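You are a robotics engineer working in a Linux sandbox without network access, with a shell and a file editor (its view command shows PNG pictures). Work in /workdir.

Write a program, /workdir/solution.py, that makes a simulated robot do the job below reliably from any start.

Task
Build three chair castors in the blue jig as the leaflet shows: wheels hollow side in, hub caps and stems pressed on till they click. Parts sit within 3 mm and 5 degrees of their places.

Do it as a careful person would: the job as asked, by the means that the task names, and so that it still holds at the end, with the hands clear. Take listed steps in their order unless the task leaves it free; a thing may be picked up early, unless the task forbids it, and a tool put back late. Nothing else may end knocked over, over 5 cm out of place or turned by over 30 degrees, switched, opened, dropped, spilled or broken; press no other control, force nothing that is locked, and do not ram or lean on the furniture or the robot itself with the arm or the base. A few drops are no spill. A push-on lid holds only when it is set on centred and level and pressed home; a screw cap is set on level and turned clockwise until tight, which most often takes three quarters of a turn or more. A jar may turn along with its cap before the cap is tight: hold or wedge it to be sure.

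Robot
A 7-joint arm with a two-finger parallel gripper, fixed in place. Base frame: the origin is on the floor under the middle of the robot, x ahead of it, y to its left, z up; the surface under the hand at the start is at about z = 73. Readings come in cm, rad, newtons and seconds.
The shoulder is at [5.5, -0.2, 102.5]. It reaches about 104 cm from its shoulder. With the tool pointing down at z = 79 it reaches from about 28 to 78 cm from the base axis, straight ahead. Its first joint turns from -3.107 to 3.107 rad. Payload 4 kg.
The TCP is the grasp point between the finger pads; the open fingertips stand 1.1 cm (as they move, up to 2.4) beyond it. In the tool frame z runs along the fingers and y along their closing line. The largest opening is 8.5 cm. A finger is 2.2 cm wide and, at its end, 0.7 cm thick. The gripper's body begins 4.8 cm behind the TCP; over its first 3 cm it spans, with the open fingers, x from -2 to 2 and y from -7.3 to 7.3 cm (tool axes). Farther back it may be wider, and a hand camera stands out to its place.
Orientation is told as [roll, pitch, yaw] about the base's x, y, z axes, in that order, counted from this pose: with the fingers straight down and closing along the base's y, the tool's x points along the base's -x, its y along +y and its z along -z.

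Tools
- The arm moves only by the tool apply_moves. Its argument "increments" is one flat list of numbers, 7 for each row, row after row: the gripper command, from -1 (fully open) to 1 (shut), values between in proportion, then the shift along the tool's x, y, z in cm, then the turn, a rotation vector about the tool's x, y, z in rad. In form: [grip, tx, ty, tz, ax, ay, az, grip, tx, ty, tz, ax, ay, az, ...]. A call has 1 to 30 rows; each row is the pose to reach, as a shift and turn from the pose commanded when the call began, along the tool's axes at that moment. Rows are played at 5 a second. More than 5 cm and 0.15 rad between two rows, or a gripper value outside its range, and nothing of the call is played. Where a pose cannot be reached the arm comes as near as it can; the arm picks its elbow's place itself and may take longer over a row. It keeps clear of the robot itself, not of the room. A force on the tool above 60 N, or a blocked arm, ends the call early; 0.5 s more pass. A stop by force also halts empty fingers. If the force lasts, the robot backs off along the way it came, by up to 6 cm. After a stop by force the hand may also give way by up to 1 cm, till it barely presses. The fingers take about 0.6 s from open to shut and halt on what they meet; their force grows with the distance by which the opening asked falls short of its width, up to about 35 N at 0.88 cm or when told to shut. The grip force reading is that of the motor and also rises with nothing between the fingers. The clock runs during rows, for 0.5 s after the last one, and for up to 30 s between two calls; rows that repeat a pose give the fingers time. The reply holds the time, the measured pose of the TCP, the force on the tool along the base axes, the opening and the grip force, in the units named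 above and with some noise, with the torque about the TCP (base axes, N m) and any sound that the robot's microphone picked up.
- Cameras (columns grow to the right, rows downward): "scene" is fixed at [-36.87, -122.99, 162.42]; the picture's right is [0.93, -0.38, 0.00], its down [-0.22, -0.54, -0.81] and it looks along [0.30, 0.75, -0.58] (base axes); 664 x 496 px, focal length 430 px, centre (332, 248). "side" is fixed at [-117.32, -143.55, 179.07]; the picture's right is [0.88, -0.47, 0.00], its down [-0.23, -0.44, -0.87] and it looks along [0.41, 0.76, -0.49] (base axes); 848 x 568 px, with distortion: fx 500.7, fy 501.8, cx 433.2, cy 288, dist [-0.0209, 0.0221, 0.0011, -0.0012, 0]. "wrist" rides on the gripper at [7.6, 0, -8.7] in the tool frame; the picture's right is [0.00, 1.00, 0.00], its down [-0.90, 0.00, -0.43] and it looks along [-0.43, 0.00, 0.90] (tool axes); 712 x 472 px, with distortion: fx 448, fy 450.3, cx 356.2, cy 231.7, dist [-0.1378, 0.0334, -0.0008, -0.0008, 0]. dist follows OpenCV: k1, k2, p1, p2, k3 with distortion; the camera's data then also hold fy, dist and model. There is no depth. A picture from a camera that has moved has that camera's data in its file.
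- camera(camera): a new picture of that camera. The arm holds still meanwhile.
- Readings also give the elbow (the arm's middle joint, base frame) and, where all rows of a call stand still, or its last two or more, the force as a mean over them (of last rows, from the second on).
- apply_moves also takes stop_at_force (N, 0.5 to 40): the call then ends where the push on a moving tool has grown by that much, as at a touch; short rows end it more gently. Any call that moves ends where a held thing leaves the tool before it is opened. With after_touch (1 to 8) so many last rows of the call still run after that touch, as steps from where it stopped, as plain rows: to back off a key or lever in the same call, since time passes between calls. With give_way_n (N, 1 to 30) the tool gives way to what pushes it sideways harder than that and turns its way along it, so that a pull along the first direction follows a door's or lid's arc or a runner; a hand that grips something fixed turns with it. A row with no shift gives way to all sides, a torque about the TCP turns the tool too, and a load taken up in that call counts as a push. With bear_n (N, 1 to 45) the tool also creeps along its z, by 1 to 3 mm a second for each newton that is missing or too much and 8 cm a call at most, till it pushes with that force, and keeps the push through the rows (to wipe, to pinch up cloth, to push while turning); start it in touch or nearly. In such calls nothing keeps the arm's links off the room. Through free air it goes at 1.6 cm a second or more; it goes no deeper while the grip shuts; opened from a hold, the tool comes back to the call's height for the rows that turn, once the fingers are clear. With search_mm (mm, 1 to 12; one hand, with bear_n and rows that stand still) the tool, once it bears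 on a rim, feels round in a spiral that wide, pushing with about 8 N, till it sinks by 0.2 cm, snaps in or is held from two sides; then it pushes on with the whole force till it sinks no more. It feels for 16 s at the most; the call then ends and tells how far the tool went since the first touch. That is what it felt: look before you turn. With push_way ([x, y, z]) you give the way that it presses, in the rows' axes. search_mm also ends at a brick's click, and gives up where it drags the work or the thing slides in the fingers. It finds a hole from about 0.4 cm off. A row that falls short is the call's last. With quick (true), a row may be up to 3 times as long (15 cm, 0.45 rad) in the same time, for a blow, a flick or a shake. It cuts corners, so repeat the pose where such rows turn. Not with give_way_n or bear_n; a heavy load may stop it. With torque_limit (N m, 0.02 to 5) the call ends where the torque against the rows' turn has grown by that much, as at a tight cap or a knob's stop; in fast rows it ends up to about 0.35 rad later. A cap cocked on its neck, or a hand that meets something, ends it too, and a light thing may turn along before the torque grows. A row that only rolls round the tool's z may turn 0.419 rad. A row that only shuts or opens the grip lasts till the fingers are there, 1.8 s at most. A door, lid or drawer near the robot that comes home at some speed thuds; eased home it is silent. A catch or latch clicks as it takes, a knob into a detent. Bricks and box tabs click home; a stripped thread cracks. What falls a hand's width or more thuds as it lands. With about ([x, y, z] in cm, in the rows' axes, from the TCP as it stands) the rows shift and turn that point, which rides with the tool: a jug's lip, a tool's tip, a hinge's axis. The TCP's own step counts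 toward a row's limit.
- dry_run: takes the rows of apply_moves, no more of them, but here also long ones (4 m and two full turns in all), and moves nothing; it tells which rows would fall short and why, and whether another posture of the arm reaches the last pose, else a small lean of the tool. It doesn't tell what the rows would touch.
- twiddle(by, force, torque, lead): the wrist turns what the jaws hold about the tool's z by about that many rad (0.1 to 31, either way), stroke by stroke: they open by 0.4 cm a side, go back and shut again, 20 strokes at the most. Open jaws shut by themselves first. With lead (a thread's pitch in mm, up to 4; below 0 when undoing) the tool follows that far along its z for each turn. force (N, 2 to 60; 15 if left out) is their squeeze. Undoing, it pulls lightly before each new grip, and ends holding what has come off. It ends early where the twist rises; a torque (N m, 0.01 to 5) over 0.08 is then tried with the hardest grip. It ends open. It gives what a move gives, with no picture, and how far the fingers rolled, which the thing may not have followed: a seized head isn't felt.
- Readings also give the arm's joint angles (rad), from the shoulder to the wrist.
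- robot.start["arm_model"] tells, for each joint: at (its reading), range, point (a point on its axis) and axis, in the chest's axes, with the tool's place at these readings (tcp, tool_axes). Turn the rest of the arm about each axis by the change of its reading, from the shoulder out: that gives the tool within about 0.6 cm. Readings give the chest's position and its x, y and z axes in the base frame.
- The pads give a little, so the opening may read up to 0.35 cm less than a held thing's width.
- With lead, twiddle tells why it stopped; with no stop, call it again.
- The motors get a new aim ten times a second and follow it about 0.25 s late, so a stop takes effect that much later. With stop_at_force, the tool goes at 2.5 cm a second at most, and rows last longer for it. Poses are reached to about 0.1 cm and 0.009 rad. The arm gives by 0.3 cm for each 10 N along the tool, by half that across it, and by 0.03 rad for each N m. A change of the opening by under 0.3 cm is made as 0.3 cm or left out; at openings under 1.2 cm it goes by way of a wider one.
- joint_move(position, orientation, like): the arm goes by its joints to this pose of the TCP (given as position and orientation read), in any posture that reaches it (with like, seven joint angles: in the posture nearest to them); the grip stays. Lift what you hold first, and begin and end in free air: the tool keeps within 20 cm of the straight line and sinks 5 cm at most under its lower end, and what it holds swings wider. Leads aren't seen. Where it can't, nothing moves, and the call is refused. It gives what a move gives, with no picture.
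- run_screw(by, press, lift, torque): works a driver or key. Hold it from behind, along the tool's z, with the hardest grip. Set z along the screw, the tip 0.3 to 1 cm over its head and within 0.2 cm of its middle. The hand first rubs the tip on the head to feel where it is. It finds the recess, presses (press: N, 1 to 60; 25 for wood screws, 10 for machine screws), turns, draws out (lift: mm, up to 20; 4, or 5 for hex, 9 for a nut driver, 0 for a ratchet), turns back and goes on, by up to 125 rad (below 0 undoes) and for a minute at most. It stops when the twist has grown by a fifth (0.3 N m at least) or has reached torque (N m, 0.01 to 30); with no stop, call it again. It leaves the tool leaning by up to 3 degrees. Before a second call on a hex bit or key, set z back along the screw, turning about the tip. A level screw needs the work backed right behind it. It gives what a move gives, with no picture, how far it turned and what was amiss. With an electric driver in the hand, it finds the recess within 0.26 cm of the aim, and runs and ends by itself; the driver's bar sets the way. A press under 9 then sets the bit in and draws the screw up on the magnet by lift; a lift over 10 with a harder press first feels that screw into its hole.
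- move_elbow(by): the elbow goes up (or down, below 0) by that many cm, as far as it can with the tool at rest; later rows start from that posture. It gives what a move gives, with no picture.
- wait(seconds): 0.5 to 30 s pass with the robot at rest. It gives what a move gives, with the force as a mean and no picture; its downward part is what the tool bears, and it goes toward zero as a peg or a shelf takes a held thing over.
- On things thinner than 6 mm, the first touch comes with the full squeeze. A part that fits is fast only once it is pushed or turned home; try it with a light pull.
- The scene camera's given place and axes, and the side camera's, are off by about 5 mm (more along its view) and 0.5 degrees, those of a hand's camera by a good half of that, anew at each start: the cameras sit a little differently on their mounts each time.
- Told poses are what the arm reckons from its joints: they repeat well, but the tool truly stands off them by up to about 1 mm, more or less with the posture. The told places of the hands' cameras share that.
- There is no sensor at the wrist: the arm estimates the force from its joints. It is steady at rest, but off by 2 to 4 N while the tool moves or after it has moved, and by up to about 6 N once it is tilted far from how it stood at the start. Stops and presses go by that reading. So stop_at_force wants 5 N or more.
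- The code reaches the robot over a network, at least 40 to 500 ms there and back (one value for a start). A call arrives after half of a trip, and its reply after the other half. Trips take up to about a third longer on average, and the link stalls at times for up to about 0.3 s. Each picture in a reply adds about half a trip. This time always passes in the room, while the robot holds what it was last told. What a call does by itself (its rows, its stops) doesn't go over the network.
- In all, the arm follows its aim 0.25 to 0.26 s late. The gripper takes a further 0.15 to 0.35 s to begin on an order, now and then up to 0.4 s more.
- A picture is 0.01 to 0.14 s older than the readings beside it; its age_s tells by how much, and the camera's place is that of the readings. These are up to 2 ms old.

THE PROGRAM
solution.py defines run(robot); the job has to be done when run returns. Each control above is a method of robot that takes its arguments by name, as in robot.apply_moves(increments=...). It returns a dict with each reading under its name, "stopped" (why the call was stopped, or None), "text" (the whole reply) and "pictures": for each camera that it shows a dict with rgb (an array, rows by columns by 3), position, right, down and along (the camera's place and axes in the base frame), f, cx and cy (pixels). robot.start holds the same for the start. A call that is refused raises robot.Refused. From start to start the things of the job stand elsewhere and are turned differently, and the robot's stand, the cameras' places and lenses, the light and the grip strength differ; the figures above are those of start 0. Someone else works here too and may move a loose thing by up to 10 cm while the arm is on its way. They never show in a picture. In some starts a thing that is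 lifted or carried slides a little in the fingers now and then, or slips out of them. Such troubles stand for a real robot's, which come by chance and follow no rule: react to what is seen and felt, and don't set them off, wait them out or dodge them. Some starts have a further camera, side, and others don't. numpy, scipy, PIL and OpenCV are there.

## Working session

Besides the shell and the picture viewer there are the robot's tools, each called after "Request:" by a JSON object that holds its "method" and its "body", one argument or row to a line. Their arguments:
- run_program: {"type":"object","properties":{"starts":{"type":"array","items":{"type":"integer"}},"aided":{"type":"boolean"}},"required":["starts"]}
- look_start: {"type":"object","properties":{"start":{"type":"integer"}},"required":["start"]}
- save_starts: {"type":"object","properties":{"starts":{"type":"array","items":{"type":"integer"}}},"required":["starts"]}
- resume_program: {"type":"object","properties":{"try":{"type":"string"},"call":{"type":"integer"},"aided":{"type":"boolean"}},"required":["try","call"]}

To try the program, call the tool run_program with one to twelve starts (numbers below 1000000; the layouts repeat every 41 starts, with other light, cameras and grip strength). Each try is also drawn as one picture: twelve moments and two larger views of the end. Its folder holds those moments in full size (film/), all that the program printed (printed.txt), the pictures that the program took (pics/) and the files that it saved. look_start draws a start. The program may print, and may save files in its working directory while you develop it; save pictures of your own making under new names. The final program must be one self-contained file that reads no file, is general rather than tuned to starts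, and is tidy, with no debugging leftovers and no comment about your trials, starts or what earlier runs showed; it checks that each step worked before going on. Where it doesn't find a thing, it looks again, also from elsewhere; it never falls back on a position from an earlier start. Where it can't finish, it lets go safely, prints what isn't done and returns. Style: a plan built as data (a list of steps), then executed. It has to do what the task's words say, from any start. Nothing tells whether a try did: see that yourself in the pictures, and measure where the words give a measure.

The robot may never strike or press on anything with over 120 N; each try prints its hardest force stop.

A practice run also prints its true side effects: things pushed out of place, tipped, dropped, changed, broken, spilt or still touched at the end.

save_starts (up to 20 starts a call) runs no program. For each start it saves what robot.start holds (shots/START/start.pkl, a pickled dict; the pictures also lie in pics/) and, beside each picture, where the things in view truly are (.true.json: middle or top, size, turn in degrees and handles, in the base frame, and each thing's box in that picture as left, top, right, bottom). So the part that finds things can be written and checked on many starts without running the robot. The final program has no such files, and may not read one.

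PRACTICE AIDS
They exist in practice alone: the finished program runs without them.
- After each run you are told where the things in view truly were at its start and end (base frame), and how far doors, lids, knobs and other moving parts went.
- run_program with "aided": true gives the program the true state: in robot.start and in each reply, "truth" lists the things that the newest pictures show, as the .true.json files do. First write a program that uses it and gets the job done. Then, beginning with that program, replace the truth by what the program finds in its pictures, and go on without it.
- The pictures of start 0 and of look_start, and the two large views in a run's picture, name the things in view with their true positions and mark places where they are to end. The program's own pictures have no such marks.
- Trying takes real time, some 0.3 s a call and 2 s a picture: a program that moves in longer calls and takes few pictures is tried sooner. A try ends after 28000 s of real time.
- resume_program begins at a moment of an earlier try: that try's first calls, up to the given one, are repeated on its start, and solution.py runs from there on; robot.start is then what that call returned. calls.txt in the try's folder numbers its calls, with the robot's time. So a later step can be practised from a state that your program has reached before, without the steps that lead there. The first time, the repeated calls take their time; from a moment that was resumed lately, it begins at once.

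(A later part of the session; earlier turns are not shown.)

```bash
cd /workdir; ls; wc -l src/*; cat src/00_head.py src/10_shapes.py src/20_models.py src/25_parts.py
```

```text
base.py
cal.pkl
dev.py
fit.py
geo.py
jig.pkl
m_common.py
m_fing.py
m_jig.py
m_parts.py
m_parts2.py
mont.py
pics
probe.py
runs
shots
solution.py
src
start0
t_cal.py
t_col.py
t_jig.py
t_scan.py
v
   83 src/00_head.py
  137 src/10_shapes.py
   80 src/20_models.py
   40 src/25_parts.py
  189 src/30_vision.py
   55 src/40_find.py
   99 src/45_scan.py
  683 total
"""Builds three chair castors in the blue jig, in the order of the leaflet.

Parts are found by their outlines in the hand camera's pictures. Lengths are
in cm, angles in rad, forces in N.
"""
from collections import namedtuple
from dataclasses import dataclass
from functools import cached_property

import cv2
import numpy as np
from scipy.spatial.transform import Rotation

PI = np.pi
UP = np.array([0.0, 0.0, 1.0])


# ---------------------------------------------------------------- geometry

def turn(vector):
    return Rotation.from_rotvec(vector).as_matrix()


def turn_between(a, b):
    """The rotation vector, in the axes a, that takes a to b."""
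    return Rotation.from_matrix(a.T @ b).as_rotvec()


def wrap(angle):
    return (angle + PI) % (2 * PI) - PI


def gap(a, b):
    """Distance between two places, seen from above."""
    return float(np.hypot(a[0] - b[0], a[1] - b[1]))


def bearing(vector):
    return float(np.arctan2(vector[1], vector[0]))


@dataclass
class Pose:
    at: np.ndarray
    axes: np.ndarray

    @staticmethod
    def level(at, yaw=0.0):
        return Pose(np.array(at, float), turn(yaw * UP))

    @property
    def yaw(self):
        return bearing(self.axes[:, 0])

    @property
    def lean(self):
        return float(np.arccos(np.clip(self.axes[2, 2], -1, 1)))

    def __call__(self, points):
        return np.asarray(points, float) @ self.axes.T + self.at

    def __matmul__(self, other):
        return Pose(self(other.at), self.axes @ other.axes)

    def inverse(self):
        return Pose(-self.axes.T @ self.at, self.axes.T)

    def shifted(self, by):
        return Pose(self.at + by, self.axes)

    def nudged(self, step):
        """Shifted by step[:3] and turned by step[3:], both in the outer axes."""
        return Pose(self.at + step[:3], turn(step[3:6]) @ self.axes)


FINGERS_DOWN = np.diag([-1.0, 1.0, -1.0])


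def hand_down(at, yaw):
    """A tool pose with the fingers straight down; the camera looks toward yaw."""
    return Pose(np.array(at, float), turn(yaw * UP) @ FINGERS_DOWN)


# ------------------------------------------------------------------ shapes
# A model is a list of shapes. A shape gives points on the edges that a camera
# may see (with their tangents), tells which points it hides from that camera,
# and how far points are from it.

EDGE_SPACING = 0.15
SKIN = 0.02
ALONG_X = turn([0, PI / 2, 0])


def join(pieces):
    return tuple(np.concatenate(column) for column in zip(*pieces))


def line_points(a, b):
    length = np.linalg.norm(b - a)
    count = max(2, int(length / EDGE_SPACING))
    share = (np.arange(count)[:, None] + 0.5) / count
    return a + share * (b - a), np.tile((b - a) / length, (count, 1))


def arc_points(radius, z, span=(0, 2 * PI)):
    count = max(24, int(radius * (span[1] - span[0]) / EDGE_SPACING))
    angle = span[0] + (np.arange(count) + 0.5) / count * (span[1] - span[0])
    cos, sin = np.cos(angle), np.sin(angle)
    return np.stack([radius * cos, radius * sin, 0 * cos + z], 1), np.stack([-sin, cos, 0 * cos], 1)


class Shape:
    solid = False

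    def __init__(self, at, axes, drawn):
        self.frame = Pose(np.array(at, float), np.eye(3) if axes is None else axes)
        self.inward = self.frame.inverse()
        self.drawn = drawn

    def edges(self, eye):
        points, tangents = self.own_edges(self.inward(eye))
        return self.frame(points), tangents @ self.frame.axes.T

    def hides(self, points, eye):
        start = self.inward(points)
        way = self.inward(eye) - start
        enter, leave = self.crossing(start, np.where(np.abs(way) < 1e-9, 1e-9, way))
        return (leave > enter) & (leave > 0) & (enter < 1)

    def distance(self, points):
        beyond = self.beyond(self.inward(points))
        return np.linalg.norm(np.maximum(beyond, 0), axis=1) + np.minimum(beyond.max(1), 0)


class Line(Shape):
    def __init__(self, a, b):
        super().__init__((0, 0, 0), None, True)
        self.ends = np.array([a, b], float)

    def own_edges(self, eye):
        return line_points(*self.ends)


class Arc(Shape):
    def __init__(self, radius, at, axes=None, span=(0, 2 * PI)):
        super().__init__(at, axes, True)
        self.radius, self.span = radius, span

    def own_edges(self, eye):
        return arc_points(self.radius, 0, self.span)


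class Box(Shape):
    solid = True

    def __init__(self, xs, ys, zs, axes=None, drawn=True):
        super().__init__((0, 0, 0), axes, drawn)
        self.low, self.high = np.sort(np.array([xs, ys, zs], float), 1).T

    def own_edges(self, eye):
        corners = [np.where([n & 1, n & 2, n & 4], self.high, self.low) for n in range(8)]
        return join(line_points(corners[n], corners[n | bit])
                    for n in range(8) for bit in (1, 2, 4) if not n & bit)

    def crossing(self, start, way):
        a, b = (self.low + SKIN - start) / way, (self.high - SKIN - start) / way
        return np.minimum(a, b).max(1), np.maximum(a, b).min(1)

    def beyond(self, points):
        return np.maximum(self.low - points, points - self.high)


class Rod(Shape):
    solid = True

    def __init__(self, radius, ends, at=(0, 0, 0), axes=None, drawn=True):
        super().__init__(at, axes, drawn)
        self.radius, self.ends = radius, ends

    def own_edges(self, eye):
        pieces = [arc_points(self.radius, z) for z in self.ends]
        spread = np.arccos(min(1.0, self.radius / max(np.hypot(*eye[:2]), 1e-9)))
        for angle in (bearing(eye) - spread, bearing(eye) + spread):
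            flank = self.radius * np.array([np.cos(angle), np.sin(angle), 0])
            pieces.append(line_points(flank + self.ends[0] * UP, flank + self.ends[1] * UP))
        return join(pieces)

    def crossing(self, start, way):
        a = (self.ends[0] + SKIN - start[:, 2]) / way[:, 2]
        b = (self.ends[1] - SKIN - start[:, 2]) / way[:, 2]
        square = (way[:, :2] ** 2).sum(1)
        middle = -(start[:, :2] * way[:, :2]).sum(1) / square
        outside = ((start[:, :2] ** 2).sum(1) - (self.radius - SKIN) ** 2) / square
        half = np.sqrt(np.maximum(middle ** 2 - outside, 0))
        return np.maximum(np.minimum(a, b), middle - half), np.minimum(np.maximum(a, b), middle + half)

    def beyond(self, points):
        return np.stack([np.hypot(points[:, 0], points[:, 1]) - self.radius,
                         np.maximum(self.ends[0] - points[:, 2], points[:, 2] - self.ends[1])], 1)


Thing = namedtuple("Thing", "model pose")


def hidden(points, eye, things):
    mask = np.zeros(len(points), bool)
    for model, pose in things:
        inward = pose.inverse()
        own_points, own_eye = inward(points), inward(eye)
        for shape in model:
            if shape.solid:
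                mask |= shape.hides(own_points, own_eye)
    return mask


def clearance(points, things):
    return min((shape.distance(pose.inverse()(points)).min()
                for model, pose in things for shape in model if shape.solid), default=np.inf)


# ------------------------------------------------------------------ models
# The jig's origin is the middle pocket, level with the plate's top; x points
# from the cradles to the pockets. A part's origin is on its axis, at its
# underside; a stem's is on its axis at the front of its collar.

PLATE = 1.2
STATIONS = (-8.5, 0.0, 8.5)
SOCKET = np.array([-5.25, -1.9, 1.04])
AXLE_LENGTH = 6.0
STEM_PIN = 1.8


def jig_model():
    shapes = [Box((-5.56, 3.6), (-13.5, 12.5), (-PLATE, 0))]
    for y in STATIONS:
        cradle = y + SOCKET[1]
        shapes += [Arc(1.225, (0, y, 0)),
                   Box((-5.27, -3.82), (cradle - 1.2, cradle + 1.2), (-0.1, 1.3)),
                   Box((-5.27, -3.82), (cradle - 1.59, cradle - 1.11), (-0.1, 2.155)),
                   Box((-5.27, -3.82), (cradle + 1.11, cradle + 1.59), (-0.1, 2.155))]
    return shapes


def body_model():
    hood = np.radians([135, 255])
    shapes = [Rod(2.38, (0.47, 1.6)), Rod(0.89, (0, 2.08)), Arc(0.42, (0, 0, 2.08)),
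              Box((SOCKET[0], -2.98), (-2.93, -0.87), (0, 2.08)), Arc(0.465, SOCKET, ALONG_X),
              Arc(2.83, (0, 0, 2.08), span=hood), Arc(3.1, (0, 0, 2.08), span=hood),
              Arc(3.1, (0, 0, 0), span=hood)]
    return shapes + [Box((2.84, 3.06), (-0.4, 0.4), (0, 2.08), turn(angle * UP), drawn=False)
                     for angle in np.linspace(hood[0] + 0.13, hood[1] - 0.13, 8)]


JIG = jig_model()
BODY = body_model()
AXLE = [Rod(1.2, (0, 0.5)), Rod(0.4, (0.5, AXLE_LENGTH - 0.1))]
WHEEL_HOLLOW_UP = [Rod(2.68, (0.03, 1.72)), Arc(2.22, (0, 0, 1.75)), Arc(0.43, (0, 0, 1.25))]
WHEEL_HOLLOW_DOWN = [Rod(2.68, (0.03, 1.72)), Arc(0.44, (0, 0, 1.75))]
CAP = [Rod(1.19, (0, 0.9))]
STEM = [Rod(0.45, (0, STEM_PIN - 0.03), axes=ALONG_X), Rod(0.8, (-0.32, 0), axes=ALONG_X),
        Rod(0.55, (-2.5, -0.32), axes=ALONG_X)]

TRAY_SLOTS = [(0.16, y, 1.62) for y in (-4.5, 0.0, 4.5)]
TRAY = [Box((-2.88, 2.88), (-6.38, 6.38), (0, 1.4))] + [
    Line((-0.1, y + side, 1.4), (2.6, y + side, 1.4)) for _, y, _ in TRAY_SLOTS for side in (-0.95, 0.95)]

FULL_OPENING = 8.515
PAD_HALF_WIDTH = 1.1
PAD_THICKNESS = 0.655
PAD_LENGTH = 3.75


def fingertip(opening):
    """How far the fingertips stand beyond the TCP: each finger swings on a link."""
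    return 1.1 + np.sqrt(5.715 ** 2 - (3.65 - (FULL_OPENING - opening) / 2) ** 2) - 4.398


def finger_solids(opening, margin=0.0):
    """The pads and the links behind them, in the tool's axes."""
    tip, inner = fingertip(opening), opening / 2
    layers = [(PAD_HALF_WIDTH, 0.7, 0.0, PAD_LENGTH), (0.8, 1.45, 0.7, PAD_LENGTH),
              (1.4, 2.3, 3.0, 5.0), (1.9, 3.1, 4.2, 7.5)]
    return [Box((-wide - margin, wide + margin), (side * (inner - margin), side * (inner + thick + margin)),
                (tip - top, tip - bottom + margin), drawn=False)
            for side in (-1, 1) for wide, thick, bottom, top in layers]


def pad_outline():
    """The edges of the open pads that the hand camera sees best."""
    tip, wide = fingertip(FULL_OPENING), PAD_HALF_WIDTH
    lines = []
    for side in (-1, 1):
        inner, outer = side * FULL_OPENING / 2, side * (FULL_OPENING / 2 + PAD_THICKNESS)
        lines += [Line((-wide, inner, tip - 0.5), (-wide, inner, tip - 3.2)),
                  Line((wide, outer, tip - 0.5), (wide, outer, tip - 3.6)),
                  Line((-0.7, inner, tip - 0.05), (0.7, inner, tip - 0.05)),
                  Line((wide, inner, tip - 0.45), (wide, outer, tip - 0.45))]
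    return lines


# A way to hold a part: the point between the fingertips in the part's axes,
# the hand's yaw against the part's (None for any), the width there, and how
# much less it is liked than the first.
Grip = namedtuple("Grip", "tips yaw width cost")


@dataclass(frozen=True, eq=False)
class Kind:
    name: str
    model: list
    seat: tuple
    grips: tuple
    round: bool = True


PAST_HOOD = np.radians(15)

AXLE_PIN = Kind("axle", AXLE, (0, 0, -0.5), (Grip((0, 0, 3.4), None, 0.8, 0),))
LOWER_WHEEL = Kind("lower wheel", WHEEL_HOLLOW_UP, (0, 0, 0), (Grip((0, 0, 0.3), None, 5.45, 0),))
CASTOR_BODY = Kind("body", BODY, (0, 0, 1.27),
                   (Grip((0, 0, 0.68), PAST_HOOD, 4.76, 0),
                    Grip((-4.5, SOCKET[1], 1.1), 0.0, 2.06, 1.0),
                    Grip((0, 0, 1.68), PAST_HOOD, 1.78, 2.0)), round=False)
UPPER_WHEEL = Kind("upper wheel", WHEEL_HOLLOW_DOWN, (0, 0, 2.85), (Grip((0, 0, 0.4), None, 5.45, 0),))
HUB_CAP = Kind("hub cap", CAP, (0, 0, 4.7), (Grip((0, 0, 0.25), None, 2.4, 0),))
CASTOR_STEM = Kind("stem", STEM, tuple(SOCKET + [0, 0, 1.27]), (Grip((-1.47, 0, -0.2), 0.0, 1.1, 0),), round=False)
KINDS = (AXLE_PIN, LOWER_WHEEL, CASTOR_BODY, UPPER_WHEEL, HUB_CAP, CASTOR_STEM)


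@dataclass(eq=False)
class Part:
    kind: Kind
    pose: Pose
    support: float = 1.0

    @property
    def thing(self):
        return Thing(self.kind.model, self.pose)
```

```bash
cd /workdir; cat src/30_vision.py src/40_find.py src/45_scan.py
```

```text
# ------------------------------------------------------------------ vision

CAMERA_ON_TOOL = Pose(np.array([7.635, 0.0, -8.81]),
                      np.array([[0, -0.9026, -0.4305], [1, 0, 0], [0, -0.4305, 0.9026]]))
NO_MOUNT_ERROR = Pose(np.zeros(3), np.eye(3))
DIRECTIONS = 8


class View:
    """A picture and where it was taken from."""

    def __init__(self, picture, mount=NO_MOUNT_ERROR, opening=None):
        self.rgb = np.ascontiguousarray(picture["rgb"])
        self.focal = np.array([picture["f"], picture.get("fy", picture["f"])])
        self.centre = np.array([picture["cx"], picture["cy"]])
        self.lens = np.array(picture.get("dist", np.zeros(5)), float)
        u, _, v = np.linalg.svd(np.stack([picture[axis] for axis in ("right", "down", "along")], 1))
        self.told = Pose(np.array(picture["position"], float), u @ v)
        self.camera = self.told @ mount
        self.tool = self.told @ CAMERA_ON_TOOL.inverse()
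        self.fingers = [] if opening is None else [Thing(finger_solids(opening, 0.08), self.tool)]
        self.tones = cv2.GaussianBlur(16 * np.sqrt(self.rgb.astype(np.float32)), (0, 0), 0.6)

    def project(self, seen):
        """Pixels of points given in the camera's axes; far off for those outside its view."""
        depth = np.maximum(seen[..., 2], 1e-3)
        x, y = seen[..., 0] / depth, seen[..., 1] / depth
        k1, k2, p1, p2, k3 = self.lens
        r2 = np.minimum(x * x + y * y, 2.0)
        radial = 1 + r2 * (k1 + r2 * (k2 + r2 * k3))
        bent = np.stack([x * radial + 2 * p1 * x * y + p2 * (r2 + 2 * x * x),
                         y * radial + p1 * (r2 + 2 * y * y) + 2 * p2 * x * y], -1)
        return np.where(r2[..., None] < 2.0, self.centre + self.focal * bent, -1e3)

    def pixels(self, points):
        return self.project(self.camera.inverse()(points))

    def inside(self, pixels, border=4):
        return ((pixels > border) & (pixels < np.array(self.rgb.shape[1::-1]) - 1 - border)).all(-1)

    def shows(self, points, things=()):
        return self.inside(self.pixels(points)) & ~hidden(points, self.camera.at, [*self.fingers, *things])

    def colours(self, points):
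        """The colours at a grid or a row of points."""
        pixels = self.pixels(points).astype(np.float32)
        grid = pixels if pixels.ndim == 3 else pixels[None]
        found = cv2.remap(self.rgb, grid[..., 0], grid[..., 1], cv2.INTER_LINEAR)
        return found.reshape(points.shape).astype(np.float32) + 4

    @cached_property
    def edge_maps(self):
        """For each of some directions across an edge, how surely one runs near each pixel."""
        dx, dy = (cv2.Sobel(self.tones, cv2.CV_32F, *order, scale=1 / 8) for order in ((1, 0), (0, 1)))
        xx, xy, yy = (cv2.GaussianBlur((a * b).sum(2), (0, 0), 0.8) for a, b in ((dx, dx), (dx, dy), (dy, dy)))
        maps = []
        for angle in np.arange(DIRECTIONS) * PI / DIRECTIONS:
            excess = np.sqrt(np.maximum((xx - yy) * np.cos(2 * angle) + 2 * xy * np.sin(2 * angle), 0))
            maps.append(cv2.dilate((excess / (excess + 8)).astype(np.float32), np.ones((2, 2))))
        return np.array(maps)

    def nearest_edges(self, pixels, normals, reach):
        """For each pixel, the offset along its normal to the likeliest edge, and that edge's contrast."""
        steps = np.arange(-reach - 1.5, reach + 1.6, 0.5)
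        across = pixels[:, None] + steps[None, :, None] * normals[:, None]
        profile = 0
        for aside in (-1.5, 0, 1.5):
            spots = (across + aside * (normals[:, ::-1] * [-1, 1])[:, None]).astype(np.float32)
            profile = profile + cv2.remap(self.tones, spots[..., 0], spots[..., 1], cv2.INTER_CUBIC,
                                          borderMode=cv2.BORDER_REPLICATE) / 3
        slope = np.linalg.norm(profile[:, 2:] - profile[:, :-2], axis=2)
        before, here, after, steps = slope[:, :-2], slope[:, 1:-1], slope[:, 2:], steps[2:-2]
        peaks = here * ((here > before) & (here >= after))
        best = np.arange(len(pixels)), (peaks * np.exp(-0.5 * (steps / (0.6 * reach)) ** 2)).argmax(1)
        bend = np.minimum(before[best] - 2 * here[best] + after[best], -1e-6)
        return steps[best[1]] + np.clip(0.25 * (before[best] - after[best]) / bend, -0.3, 0.3), peaks[best]


# A model in a picture: place(x) is its pose in the base frame and camera(x)
# the camera's, for the unknowns x; the things in front may hide some of it.
Sighting = namedtuple("Sighting", "view model place camera in_front")
Fit = namedtuple("Fit", "pose support shown")


def visible_edges(sighting, x):
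    """The model's edge points in view, with their pixels and normals, and their share of those that face it."""
    view, model, place, camera, in_front = sighting
    pose, camera = place(x), camera(x)
    eye = pose.inverse()(camera.at)
    points, tangents = join(shape.edges(eye) for shape in model if shape.drawn)
    facing = ~hidden(points, eye, [Thing(model, NO_MOUNT_ERROR)])
    seen = camera.inverse() @ pose
    pixels = view.project(seen(points))
    along = view.project(seen(points + 0.01 * tangents)) - pixels
    length = np.linalg.norm(along, axis=1)
    keep = facing & view.inside(pixels) & (length > 0.03) & ~hidden(pose(points), camera.at, in_front)
    normals = along[keep, ::-1] * [-1, 1] / length[keep, None]
    return points[keep], pixels[keep], normals, keep.sum() / max(facing.sum(), 1)


def fit_edges(sightings, spread, reaches):
    """Moves the unknowns, each expected within its spread of zero, until the models' edges lie on the pictures'.

    Returns them, the share of the edge points that the pictures bear out, and the share that is in view.
    """
    spread = np.asarray(spread, float)
    free = np.flatnonzero(spread)
    x = np.zeros(len(spread))
    for reach in reaches:
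        misses, slopes, weights, shown = [], [], [], []
        for sighting in sightings:
            points, pixels, normals, share = visible_edges(sighting, x)
            shown.append(share)
            if len(points) < 8:
                continue
            offsets, contrast = sighting.view.nearest_edges(pixels, normals, reach)
            moved = [sighting.view.project((sighting.camera(y).inverse() @ sighting.place(y))(points))
                     for y in x + 1e-4 * np.eye(len(x))[free]]
            slopes.append(np.stack([((p - pixels) * normals).sum(1) / 1e-4 for p in moved], 1))
            misses.append(-offsets)
            weights.append(np.clip((contrast - 4) / 12, 0, 1))
        if not misses:
            return x, 0.0, 0.0
        miss, slope, weight = map(np.concatenate, (misses, slopes, weights))
        stiffness, step = 1 / spread[free] ** 2, np.zeros(len(free))
        for sharpness in (1, 1, 1, 2, 2, 2):
            trust = weight / (1 + ((miss + slope @ step) / (0.25 * reach)) ** 2) ** sharpness
            step = -np.linalg.solve(slope.T @ (trust[:, None] * slope) + np.diag(stiffness),
                                    slope.T @ (trust * miss) + stiffness * x[free])
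        x[free] += step
    support = np.mean((np.abs(miss + slope @ step) < 1.0) * np.minimum(3 * weight, 1))
    return x, float(support), float(np.mean(shown))


ON_TABLE = (0.5, 0.5, 0, 0, 0, 0)
TURNING_ON_TABLE = (0.5, 0.5, 0, 0, 0, 0.2)


def locate(views, model, guess, spread, reaches=(4, 3, 2, 2), in_front=()):
    """The model's pose near the guess; spread is for shifts along and turns about the guess's own axes."""
    def place(x):
        return guess @ NO_MOUNT_ERROR.nudged(x)

    sightings = [Sighting(view, model, place, lambda x, view=view: view.camera, [*view.fingers, *in_front])
                 for view in views]
    x, support, shown = fit_edges(sightings, spread, reaches)
    return Fit(place(x), support, shown)


def search(view, model, guesses, within, in_front=(), step=0.1):
    """Of the guesses, each shifted level by up to within, the pose whose edges the picture shows best."""
    steps = np.arange(-round(within / step), round(within / step) + 1) * step
    shifts = np.array([(x, y, 0) for x in steps for y in steps])
    best, most = guesses[0], -1.0
    for guess in guesses:
        sighting = Sighting(view, model, lambda x: guess, lambda x: view.camera, [*view.fingers, *in_front])
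        points, _, normals, shown = visible_edges(sighting, None)
        if shown < 0.4:
            continue
        some = slice(None, None, 1 + len(points) // 150)
        direction = np.round(np.arctan2(normals[some, 1], normals[some, 0]) * DIRECTIONS / PI).astype(int)
        pixels = np.round(view.pixels(guess(points[some]) + shifts[:, None])).astype(int)
        pixels = np.clip(pixels, 0, np.array(view.rgb.shape[1::-1]) - 1)
        scores = view.edge_maps[direction % DIRECTIONS, pixels[..., 1], pixels[..., 0]].mean(1)
        if scores.max() > most:
            best, most = guess.shifted(shifts[scores.argmax()]), scores.max()
    return best


def calibrate(views, jig):
    """How the hand camera sits on its mount, and the jig's pose, from views of the jig past the open fingers."""
    def mount(x):
        return NO_MOUNT_ERROR.nudged(x[:6])

    def place(x):
        return jig.nudged(x[6:])

    sightings = []
    for view in views:
        def camera(x, view=view):
            return view.told @ mount(x)

        sightings += [Sighting(view, JIG, place, camera, view.fingers),
                      Sighting(view, pad_outline(), lambda x, view=view: view.tool, camera, [])]
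    spread = (0.3, 0.3, 0.3, 0.01, 0.01, 0.01, 1, 1, 1, 0, 0, 0.05)
    x, support, _ = fit_edges(sightings, spread, (24, 18, 14, 10, 6, 4, 3, 2))
    return mount(x), place(x), support


# ----------------------------------------------------------------- finding

class Map:
    """A level square of the room, cut into cells."""

    def __init__(self, middle, half, cell):
        self.middle, self.half, self.cell = np.array(middle, float), half, cell
        steps = np.arange(-half, half, cell)
        x, y = np.meshgrid(steps, steps)
        self.points = self.middle + np.stack([x, y, 0 * x], -1)

    def place(self, column, row):
        return self.middle + [column * self.cell - self.half, row * self.cell - self.half, 0]

    def read(self, values, points):
        cells = np.round((points[..., :2] - self.middle[:2] + self.half) / self.cell).astype(int)
        cells = np.clip(cells, 0, len(values) - 1)
        return values[cells[..., 1], cells[..., 0]]

    def disc(self, radius):
        size = 2 * int(round(radius / self.cell)) + 1
        return cv2.getStructuringElement(cv2.MORPH_ELLIPSE, (size, size))


def patches(mask, least):
    """The connected patches of a mask with at least so many cells, each as rows of (column, row)."""
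    count, labels, stats, _ = cv2.connectedComponentsWithStats(mask.astype(np.uint8))
    return [np.argwhere(labels == n)[:, ::-1].astype(np.float32)
            for n in range(1, count) if stats[n, cv2.CC_STAT_AREA] >= least]


def jig_guesses(view, height):
    """Poses for the jig from blue patches, each with how badly the patch's size fits."""
    area = Map((0, 0, height), 90, 0.3)
    red, green, blue = cv2.split(view.colours(area.points) + 4)
    guesses = []
    for cells in patches((blue > 1.3 * red) & (blue > 1.07 * green), 40 / area.cell ** 2):
        middle, (width, length), angle = cv2.minAreaRect(cells)
        if width > length:
            width, length, angle = length, width, angle + 90
        misfit = abs(width * area.cell - 9.3) + abs(length * area.cell - 26)
        plate = Pose.level(area.place(*middle), np.radians(angle))
        if plate.axes[:, 0] @ plate.at < 0:
            plate = Pose.level(plate.at, plate.yaw + PI)
        guesses.append((misfit, plate))
    return guesses


def fit_jig(view, plate):
    """The jig's best fit to a blue patch, which may lie either way round."""
    fits = [locate([view], JIG, plate @ Pose.level((0, 0, 0), flip) @ Pose.level((1.0, 0.5, 0)),
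                   (1, 1, 1, 0, 0, 0.1), (16, 12, 8, 5, 3, 2)) for flip in (0, PI)]
    return max(fits, key=lambda fit: fit.support)


GOOD_SUPPORT = 0.55


class Scan:
    """What one picture of the hand camera shows on the table."""

    def __init__(self, view, table, table_colour, known=()):
        self.view, self.table, self.known = view, table, list(known)
        ahead = view.camera.axes[:, 2]
        distance = (table - view.camera.at[2]) / min(ahead[2], -0.5)
        self.area = Map((*(view.camera.at + distance * ahead)[:2], table + 1.0), 0.9 * distance, 0.15)
        points = self.area.points
        tint = np.log(cv2.GaussianBlur(view.colours(points), (0, 0), 1.0) / table_colour).astype(np.float32)
        red, green, blue = cv2.split(tint)
        self.light, self.blue, self.green = tint.mean(2), blue - red, green - (red + blue) / 2
        coarse = points[::4, ::4]
        shown = view.shows(coarse.reshape(-1, 3)).reshape(coarse.shape[:2])
        self.shown = cv2.resize(shown.astype(np.float32), points.shape[:2]) > 0.99
        self.is_green = self.shown & (self.green > 0.17) & (self.green > -0.45 * self.blue - 0.08)
        self.is_wood = self.shown & (self.blue < -0.14) & (self.green < 0.13)
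        self.is_grey = self.shown & (self.blue < 0.55) & ~self.is_green & (
            ((self.blue > 0.11) & (self.light < 0.0)) | (self.light < -1.0))
        self.is_bare = self.shown & (np.abs(self.blue) < 0.09) & (np.abs(self.green) < 0.05) & (self.light > -0.7)

    def on_table(self, point, yaw=0.0):
        return Pose.level((point[0], point[1], self.table), yaw)

    def fit(self, model, guesses, within, spread):
        guess = search(self.view, model, guesses, within, self.known)
        fit = locate([self.view], model, guess, spread, in_front=self.known)
        return fit if fit.shown > 0.75 else fit._replace(support=0.0)

    def share(self, mask, points):
        return float(self.area.read(mask, points).mean())

    def round_spots(self, mask, least, most):
        """The middles of the discs that fit into a mask, with radii between least and most."""
        room = cv2.distanceTransform(mask.astype(np.uint8), cv2.DIST_L2, 5) * self.area.cell
        room = cv2.GaussianBlur(room, (0, 0), 1.5)
        tops = (room >= cv2.dilate(room, self.area.disc(least))) & (room > least) & (room < most)
        return [self.area.place(*cells.mean(0)) for cells in patches(tops, 1)]

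    def closed(self, mask, radius):
        return cv2.morphologyEx(mask.astype(np.uint8), cv2.MORPH_CLOSE, self.area.disc(radius))

    def grey_part(self, spot):
        options = [(kind, self.fit(kind.model, [self.on_table(spot)], 0.8, ON_TABLE))
                   for kind in (LOWER_WHEEL, UPPER_WHEEL)]
        hollow = self.fit(WHEEL_HOLLOW_UP[1:2], [options[0][1].pose], 0, (0.01, 0.01, 0, 0, 0, 0))
        del options[hollow.support > 0.6]
        block = np.array([(x, y, 0) for x in np.arange(-5, -3, 0.4) for y in np.arange(-2.7, -1, 0.4)])
        yaws = [yaw for yaw in np.arange(-PI, PI, 0.05)
                if self.share(self.is_grey, self.on_table(spot, yaw)(block)) > 0.5]
        if yaws:
            hub = search(self.view, BODY[:3], [self.on_table(spot)], 1.0, self.known)
            guesses = [self.on_table(hub.at, yaw) for yaw in yaws]
            options.append((CASTOR_BODY, self.fit(BODY, guesses, 0.1, TURNING_ON_TABLE)))
        kind, fit = max(options, key=lambda option: option[1].support)
        return Part(kind, fit.pose, fit.support)

    def green_part(self, spot):
        eye = self.view.camera.at
        options = []
        for kind, height in ((AXLE_PIN, 0.3), (HUB_CAP, 0.5)):
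            foot = eye + (spot - eye) * (eye[2] - self.table - height) / (eye[2] - spot[2])
            options.append((kind, self.fit(kind.model, [self.on_table(foot)], 0.4, ON_TABLE)))
        pin = options[0][1].pose([(0, 0, z) for z in np.arange(0.7, 2.0, 0.1)])
        pin = eye + (pin - eye) * ((eye[2] - spot[2]) / (eye[2] - pin[:, 2]))[:, None]
        pin = pin[np.linalg.norm(pin - spot, axis=1) < 0.7]
        kind, fit = options[len(pin) > 0 and self.share(self.is_green, pin) > 0.7]
        return Part(kind, fit.pose, fit.support)

    def parts(self):
        found = [self.grey_part(spot) for spot in self.round_spots(self.closed(self.is_grey, 0.4), 1.7, 3.6)]
        found += [self.green_part(spot) for spot in self.round_spots(self.closed(self.is_green, 0.6), 0.65, 1.6)]
        return [part for part in found if part.support > GOOD_SUPPORT]

    def tray(self):
        for cells in patches(self.closed(self.is_wood, 0.6), 40 / self.area.cell ** 2):
            middle, (width, length), angle = cv2.minAreaRect(cells)
            if width > length:
                width, length, angle = length, width, angle + 90
            if abs(width * self.area.cell - 6.2) + abs(length * self.area.cell - 13) < 2:
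                guesses = [self.on_table(self.area.place(*middle), np.radians(angle) + flip) for flip in (0, PI)]
                fit = self.fit(TRAY, guesses, 0.6, TURNING_ON_TABLE)
                if fit.support > GOOD_SUPPORT:
                    return fit.pose
        return None

    def stems(self, tray):
        found = []
        for slot in TRAY_SLOTS:
            fit = locate([self.view], STEM, tray @ Pose.level(slot), (0.1, 0.05, 0, 0, 0, 0.02),
                         in_front=[Thing(TRAY, tray)])
            if fit.shown > 0.5 and fit.support > GOOD_SUPPORT:
                found.append(Part(CASTOR_STEM, fit.pose, fit.support))
        return found
```

```bash
cd /workdir; cat dev.py mont.py t_cal.py t_scan.py; cat probe.py base.py
```

```text
import glob,pickle,numpy as np,cv2,mont
def lib(upto='99'):
    g={}; src=''.join(open(f).read() for f in sorted(glob.glob('src/*.py')) if f[4:6]<=upto); 
    import types,sys; m=types.ModuleType('sol'); sys.modules['sol']=m; exec(compile(src,'sol','exec'),m.__dict__); return m
def pic(f): return pickle.load(open(f,'rb'))['pictures']['wrist']
def draw(S,v,things,maxw=600,pad=25,focus=None,extra=()):
    uvs=[]
    for k,(model,pose) in enumerate(things):
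        s=S.Sighting(v,model,lambda x:pose,lambda x:v.camera,[*v.fingers,*extra,*[t for j,t in enumerate(things) if j!=k]])
        uvs.append(S.visible_edges(s,None)[1])
    f=np.vstack(uvs if focus is None else [uvs[i] for i in focus]) if uvs else np.zeros((0,2))
    if len(f)==0 or pad>500: lo,hi=np.array([0,0]),np.array([712,472])
    else: lo=np.maximum(f.min(0)-pad,0).astype(int); hi=np.minimum(f.max(0)+pad,[712,472]).astype(int)
    sc=min(maxw/(hi[0]-lo[0]),maxw*0.8/(hi[1]-lo[1]))
    im=(255*np.clip(v.rgb[lo[1]:hi[1],lo[0]:hi[0],::-1]/230.,0,1)**0.65).astype(np.uint8)
    im=cv2.resize(im,None,fx=sc,fy=sc,interpolation=cv2.INTER_CUBIC)
    for k,uv in enumerate(uvs):
        for q in np.round((uv-lo+.5)*sc-.5).astype(int):
            if 0<=q[0]<im.shape[1] and 0<=q[1]<im.shape[0]: im[q[1]:q[1]+2,q[0]:q[0]+1]=[(0,0,255),(0,255,255),(255,0,255),(255,255,0)][k%4]
    return im
np.set_printoptions(precision=3,suppress=True,linewidth=170)
import sys,cv2,numpy as np
def mont(files,out,cols=2,scale=1.0,labels=None):
    ims=[cv2.imread(f) if isinstance(f,str) else f for f in files]
    ims=[cv2.resize(i,None,fx=scale,fy=scale,interpolation=cv2.INTER_CUBIC if scale>1 else cv2.INTER_AREA) for i in ims]
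    h=max(i.shape[0] for i in ims); w=max(i.shape[1] for i in ims)
    rows=(len(ims)+cols-1)//cols
    M=np.zeros((rows*h,cols*w,3),np.uint8)
    for k,i in enumerate(ims):
        r,c=divmod(k,cols); M[r*h:r*h+i.shape[0],c*w:c*w+i.shape[1]]=i
        t=labels[k] if labels else (files[k].replace('/pics','')[-28:] if isinstance(files[k],str) else str(k))
        cv2.putText(M,str(t),(c*w+4,r*h+14),0,0.45,(0,0,255),1)
    cv2.imwrite(out,M)
if __name__=='__main__':
    mont(sys.argv[4:],sys.argv[1],int(sys.argv[2]),float(sys.argv[3]))
from dev import *; import re,time
S=lib(); out={}; ims=[]
for s in (0,1,2,4,6,7,8,10,13,15,17,19):
    d=f'runs/005_start{s}'
    names=['j0','j1','j2','j3','j4','s0','s1']
    V=[S.View(pic(f'{d}/{k}.pkl'),opening=8.515) for k in names]
    g=sorted(S.jig_guesses(V[0],74.2),key=lambda g:g[0]); f=S.fit_jig(V[0],g[0][1])
    mount,jig,sup=S.calibrate(V,f.pose)
    V=[S.View(pic(f'{d}/{k}.pkl'),mount,8.515) for k in names]
    per=[S.locate([v],S.JIG,jig,(.2,.2,.2,0,0,.02)) for v in V]
    Vn=[S.View(pic(f'{d}/{k}.pkl'),mount) for k in names]
    pf=S.locate(Vn[1:2],S.pad_outline(),Vn[1].tool,(.1,.1,.1,0,0,.02)); pp=Vn[1].tool.inverse()@pf.pose
    print(s,round(f.support,2),round(sup,2),jig.at,round(jig.yaw,4),mount.at,S.turn_between(np.eye(3),mount.axes),'pad',pp.at,round(pp.yaw,4),round(pf.support,2), 'worst',max(np.abs(p.pose.at-jig.at).max() for p in per[1:5]).round(3))
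    out[s]=(mount.at,mount.axes,jig.at,jig.axes)
    if s in(10,19): ims.append(draw(S,Vn[1],[S.Thing(S.pad_outline(),V[1].tool)],1500)) 
pickle.dump(out,open('cal.pkl','wb')); mont.mont(ims,'v/a.png',1)
from dev import *; import time,sys
S=lib(); C=pickle.load(open('cal.pkl','rb')); ims=[]; S.GOOD_SUPPORT=0.35
for s in C:
    m,ma,ja,jx=C[s]; mount=S.Pose(m,ma); jig=S.Pose(ja,jx)
    ring=jig(np.array([[x,y,-1.2] for x in np.arange(-9,9,.5) for y in np.arange(-18,18,.5) if not(-7<x<5 and abs(y)<14)]))
    v0=S.View(pic(f'runs/005_start{s}/j0.pkl'),mount,8.515); ref=np.median(v0.colours(ring),0)
    allp=[]; t0=time.time()
    for k in ['j0','j1','j2','j3','j4','s0','s1','f0']:
        v=S.View(pic(f'runs/005_start{s}/{k}.pkl'),mount,8.515)
        sc=S.Scan(v,jig.at[2]-1.2,ref,[S.Thing(S.JIG,jig)]); P=sc.parts(); tr=sc.tray()
        if tr: P+=sc.stems(tr)
        for p in P:
            for g in allp:
                if S.gap(g[0].pose.at,p.pose.at)<1.2: g.append(p); break
            else: allp.append([p])
    ab={'axle':'A','lower wheel':'L','upper wheel':'U','body':'B','hub cap':'C','stem':'S'}
    print(s,round((time.time()-t0)/8,2),' | '.join(''.join(ab[p.kind.name]+str(min(9,int(p.support*10))) for p in g)+('!%.2f'%e if (e:=max(S.gap(p.pose.at,g[0].pose.at) for p in g))>.2 else '')+('@%d,%d'%tuple(jig.inverse()(g[0].pose.at)[:2]) if min(p.support for p in g)<.55 or len({p.kind for p in g})>1 else '') for g in sorted(allp,key=lambda g:g[0].kind.name)))
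def run(robot):
    import sys
    st=robot.start
    best=None
    for cam,p in st['pictures'].items():
        p=dict(p); p.setdefault('dist',np.zeros(5)); p.setdefault('fy',p['f'])
        v=View(p); g=np.arange(-80,80,.4); X,Y=np.meshgrid(g,g); P=np.stack([X,Y,0*X+74.3],-1)
        uv=v.px(P).astype(np.float32); cc=(P-v.pos)@v.ax; uv[cc[...,2]<0.8*np.hypot(cc[...,0],cc[...,1])]=-9
        f=cv2.remap(v.rgb,uv[...,0],uv[...,1],cv2.INTER_LINEAR).astype(np.float32)+8
        m=((f[...,2]/f[...,0]>1.35)&(f[...,2]>f[...,1]*1.08)).astype(np.uint8)
        n,lab,s,ce=cv2.connectedComponentsWithStats(m)
        for i in range(1,n):
            if s[i,4]*.16>40:
                (cx,cy),(w,h),a=cv2.minAreaRect(np.argwhere(lab==i)[:,::-1].astype(np.float32))
                if w>h: w,h,a=h,w,a-90
                c=abs(w*.4-9.3)+abs(h*.4-26)-(2 if cam=='wrist' else 0)
                if best is None or c<best[0]: best=(c,np.array([cx*.4-80,cy*.4-80]),np.radians((a+90)%180-90))
    _,c,ja=best; print(best)
    a=Arm(robot)
    def rel(p,yaw): return (yaw-np.arctan2(p[1],p[0]-6)-np.pi+np.pi)%(2*np.pi)-np.pi
    def trav(p,yaw):
        p=np.array(p,float); p0=a.p.copy(); y0=np.arctan2(-a.R[1,0],-a.R[0,0]); r0=rel(p0,y0); r1=rel(p,yaw)
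        q7=a.last['joint angles'][6]
        if abs(r0-q7)>np.pi: r0+=2*np.pi*np.sign(q7)
        n=int(np.ceil(abs(r1-r0)/2.0))+0 or 1
        for k in range(1,n+1):
            q=p0+(p-p0)*k/n; r=r0+(r1-r0)*k/n
            a.go(q,rot_of([0,0,r+np.pi+np.arctan2(q[1],q[0]-6)]),hold=1 if k==n else 0)
        L=a.last; print(np.round(np.array(L['position'])-p,2),np.round(Rot.from_matrix(rot_of(L['orientation'])@a.R.T).as_rotvec(),3),round(r1,2),L['joint angles'],L['wrist_force'])
    def look(t,h,yaw,name,back=0.3):
        t=np.array([*(c+rz(ja)[:2,:2]@t),73.2]); d=np.array([np.cos(yaw),np.sin(yaw),0])
        trav(t-d*(h*back-7.6)+[0,0,h-8.8],yaw); p=a.pic(name)
    a.go(a.p+[0,0,max(0,104-a.p[2])])
    look([0,0],40,ja+np.pi,'j0',0.2)
    look([0,0],22,ja+np.pi,'j1')
    look([0,0],24,ja+np.pi/2,'j2')
    look([0,0],24,ja-np.pi/2,'j3')
    look([0,0],22,ja+0.25*0+(0 if abs(rel([*c,0],ja))<2.8 else 0.4),'j4')
    for k,t in enumerate(([2,-22],[2,22])):
        look(t,40,ja+np.pi,f's{k}',0.2)
    look([-6,-22],22,ja+np.pi,'f0')
    for k in range(2):
        r=robot.wait(seconds=0.5); print(r['position'],r['orientation'],r['gripper_width'],a.pic('w')['position'])
    for k,g in enumerate((-.4,0.3,0.8)):
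        r=a.go(a.p,g=g,hold=4); print(g,r['gripper_width'],r['position'],r['orientation']); a.pic(f'f{k+1}')
import numpy as np, cv2, pickle, json
from scipy.spatial.transform import Rotation as Rot
R0=np.diag([-1.,1.,-1.])
def rot_of(rpy): return Rot.from_euler('xyz',rpy).as_matrix()@R0
def rpy_of(R): return Rot.from_matrix(R@R0).as_euler('xyz')
class Arm:
    def __init__(s,robot):
        s.r=robot; s.last=robot.start; s.p=np.array(s.last['position'],float); s.R=rot_of(s.last['orientation']); s.g=-1.; s.n=0
    def go(s,p,R=None,g=None,step=4.0,hold=0,**kw):
        p=np.array(p,float); R=s.R if R is None else R
        if g is not None: s.g=g
        while True:
            d=s.R.T@(p-s.p); w=Rot.from_matrix(s.R.T@R).as_rotvec()
            n=max(1,int(np.ceil(max(np.linalg.norm(d)/step,np.linalg.norm(w)/0.14))))
            m=min(n,30-hold)
            rows=[[s.g,*(d*k/n),*(w*k/n)] for k in range(1,m+1)]
            rows+= [rows[-1]]*hold
            s.last=s.r.apply_moves(increments=[float(x) for r in rows for x in r],**kw)
            if s.last['stopped']:
                print('STOP',s.last['text'])
                s.p=np.array(s.last['position']); s.R=rot_of(s.last['orientation']); return s.last
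            s.p=s.p+s.R@(d*m/n); s.R=s.R@Rot.from_rotvec(w*m/n).as_matrix()
            if m==n: return s.last
    def pic(s,name=None,cam='wrist'):
        r=s.r.camera(camera=cam); p=r['pictures'][cam]
        name=name or f'p{s.n:03d}'; s.n+=1
        pickle.dump(r,open(name+'.pkl','wb'))
        return p
    def view(s,target,dist,yaw,tilt):
        "camera looks at target from dist; tilt = camera axis from vertical, toward yaw"
        R=rot_of([0,-(tilt-np.arcsin(0.43)),yaw])
        al=R@np.array([-0.43,0,0.903]); c=np.array(target)-dist*al
        return s.go(c-R@np.array([7.6,0,-8.7]),R,hold=2)
```

View /workdir/start0/pics/000_scene.png

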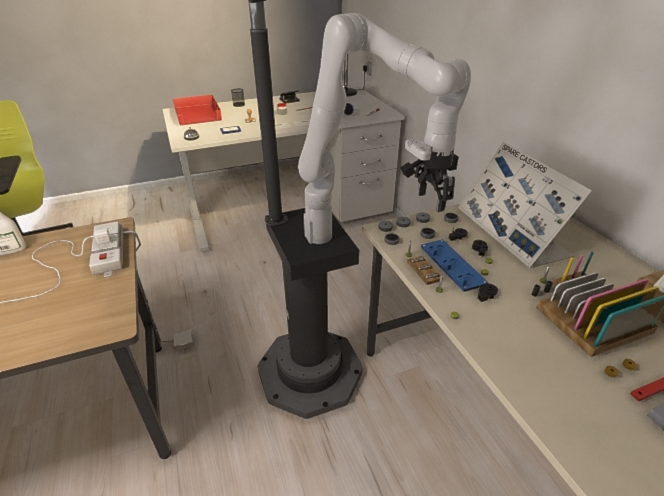

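```bash
cd /workdir; ls runs runs/004_start0 runs/005_start0 runs/005_start0/pics v; cat runs/005_start0/calls.txt | head -20
```

```text
runs:
001_start0
003_start0
004_start0
005_start0
005_start1
005_start10
005_start13
005_start15
005_start17
005_start19
005_start2
005_start4
005_start6
005_start7
005_start8

runs/004_start0:
axle_a.pkl
axle_b.pkl
axle_c.pkl
axle_d.pkl
axle_e.pkl
axle_f.pkl
axle_g.pkl
axle_h.pkl
body_a.pkl
body_b.pkl
body_c.pkl
body_d.pkl
body_e.pkl
body_f.pkl
body_g.pkl
body_h.pkl
calls.txt
cap_a.pkl
cap_b.pkl
cap_c.pkl
cap_d.pkl
cap_e.pkl
cap_f.pkl
film
film.png
jig_a.pkl
jig_b.pkl
jig_c.pkl
jig_d.pkl
jig_e.pkl
jig_f.pkl
jig_g.pkl
jig_h.pkl
pics
printed.txt
solution.py
stem_a.pkl
stem_b.pkl
stem_c.pkl
stem_d.pkl
stem_e.pkl
stem_f.pkl
stem_g.pkl
stem_h.pkl
wheel_a.pkl
wheel_b.pkl
wheel_c.pkl
wheel_e.pkl
wheel_f.pkl
wheel_g.pkl
wheel_h.pkl

runs/005_start0:
calls.txt
f0.pkl
f1.pkl
f2.pkl
f3.pkl
film
film.png
j0.pkl
j1.pkl
j2.pkl
j3.pkl
j4.pkl
pics
printed.txt
s0.pkl
s1.pkl
solution.py
w.pkl

runs/005_start0/pics:
000_scene.json
000_scene.png
000_side.json
000_side.png
000_wrist.json
000_wrist.png
005_wrist.json
005_wrist.png
007_wrist.json
007_wrist.png
010_wrist.json
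010_wrist.png
014_wrist.json
014_wrist.png
019_wrist.json
019_wrist.png
023_wrist.json
023_wrist.png
026_wrist.json
026_wrist.png
028_wrist.json
028_wrist.png
031_wrist.json
031_wrist.png
033_wrist.json
033_wrist.png
035_wrist.json
035_wrist.png
038_wrist.json
038_wrist.png
040_wrist.json
040_wrist.png

v:
a.png
axle.png
b.png
body.png
c.png
cap.png
jig.png
stem.png
wheel.png
1 1.0 s apply_moves
2 4.2 s apply_moves
3 7.8 s apply_moves
4 8.1 s camera
5 10.3 s apply_moves
6 10.6 s camera
7 14.2 s apply_moves
8 14.5 s camera
9 17.8 s apply_moves
10 21.3 s apply_moves
11 21.6 s camera
12 24.9 s apply_moves
13 28.1 s apply_moves
14 31.6 s apply_moves
15 31.8 s camera
16 35.2 s apply_moves
17 38.7 s apply_moves
18 39.0 s camera
19 42.8 s apply_moves
20 43.1 s camera
```

```bash
cd /workdir; python mont.py v/a.png 2 1.0 runs/005_start0/pics/005_wrist.png runs/005_start0/pics/007_wrist.png runs/005_start0/pics/023_wrist.png runs/005_start0/pics/026_wrist.png; python - <<'E'
import cv2
a=cv2.imread('/workdir/start0/pics/000_wrist.png'); print(a.shape)
E
```

```text
(472, 712, 3)
```

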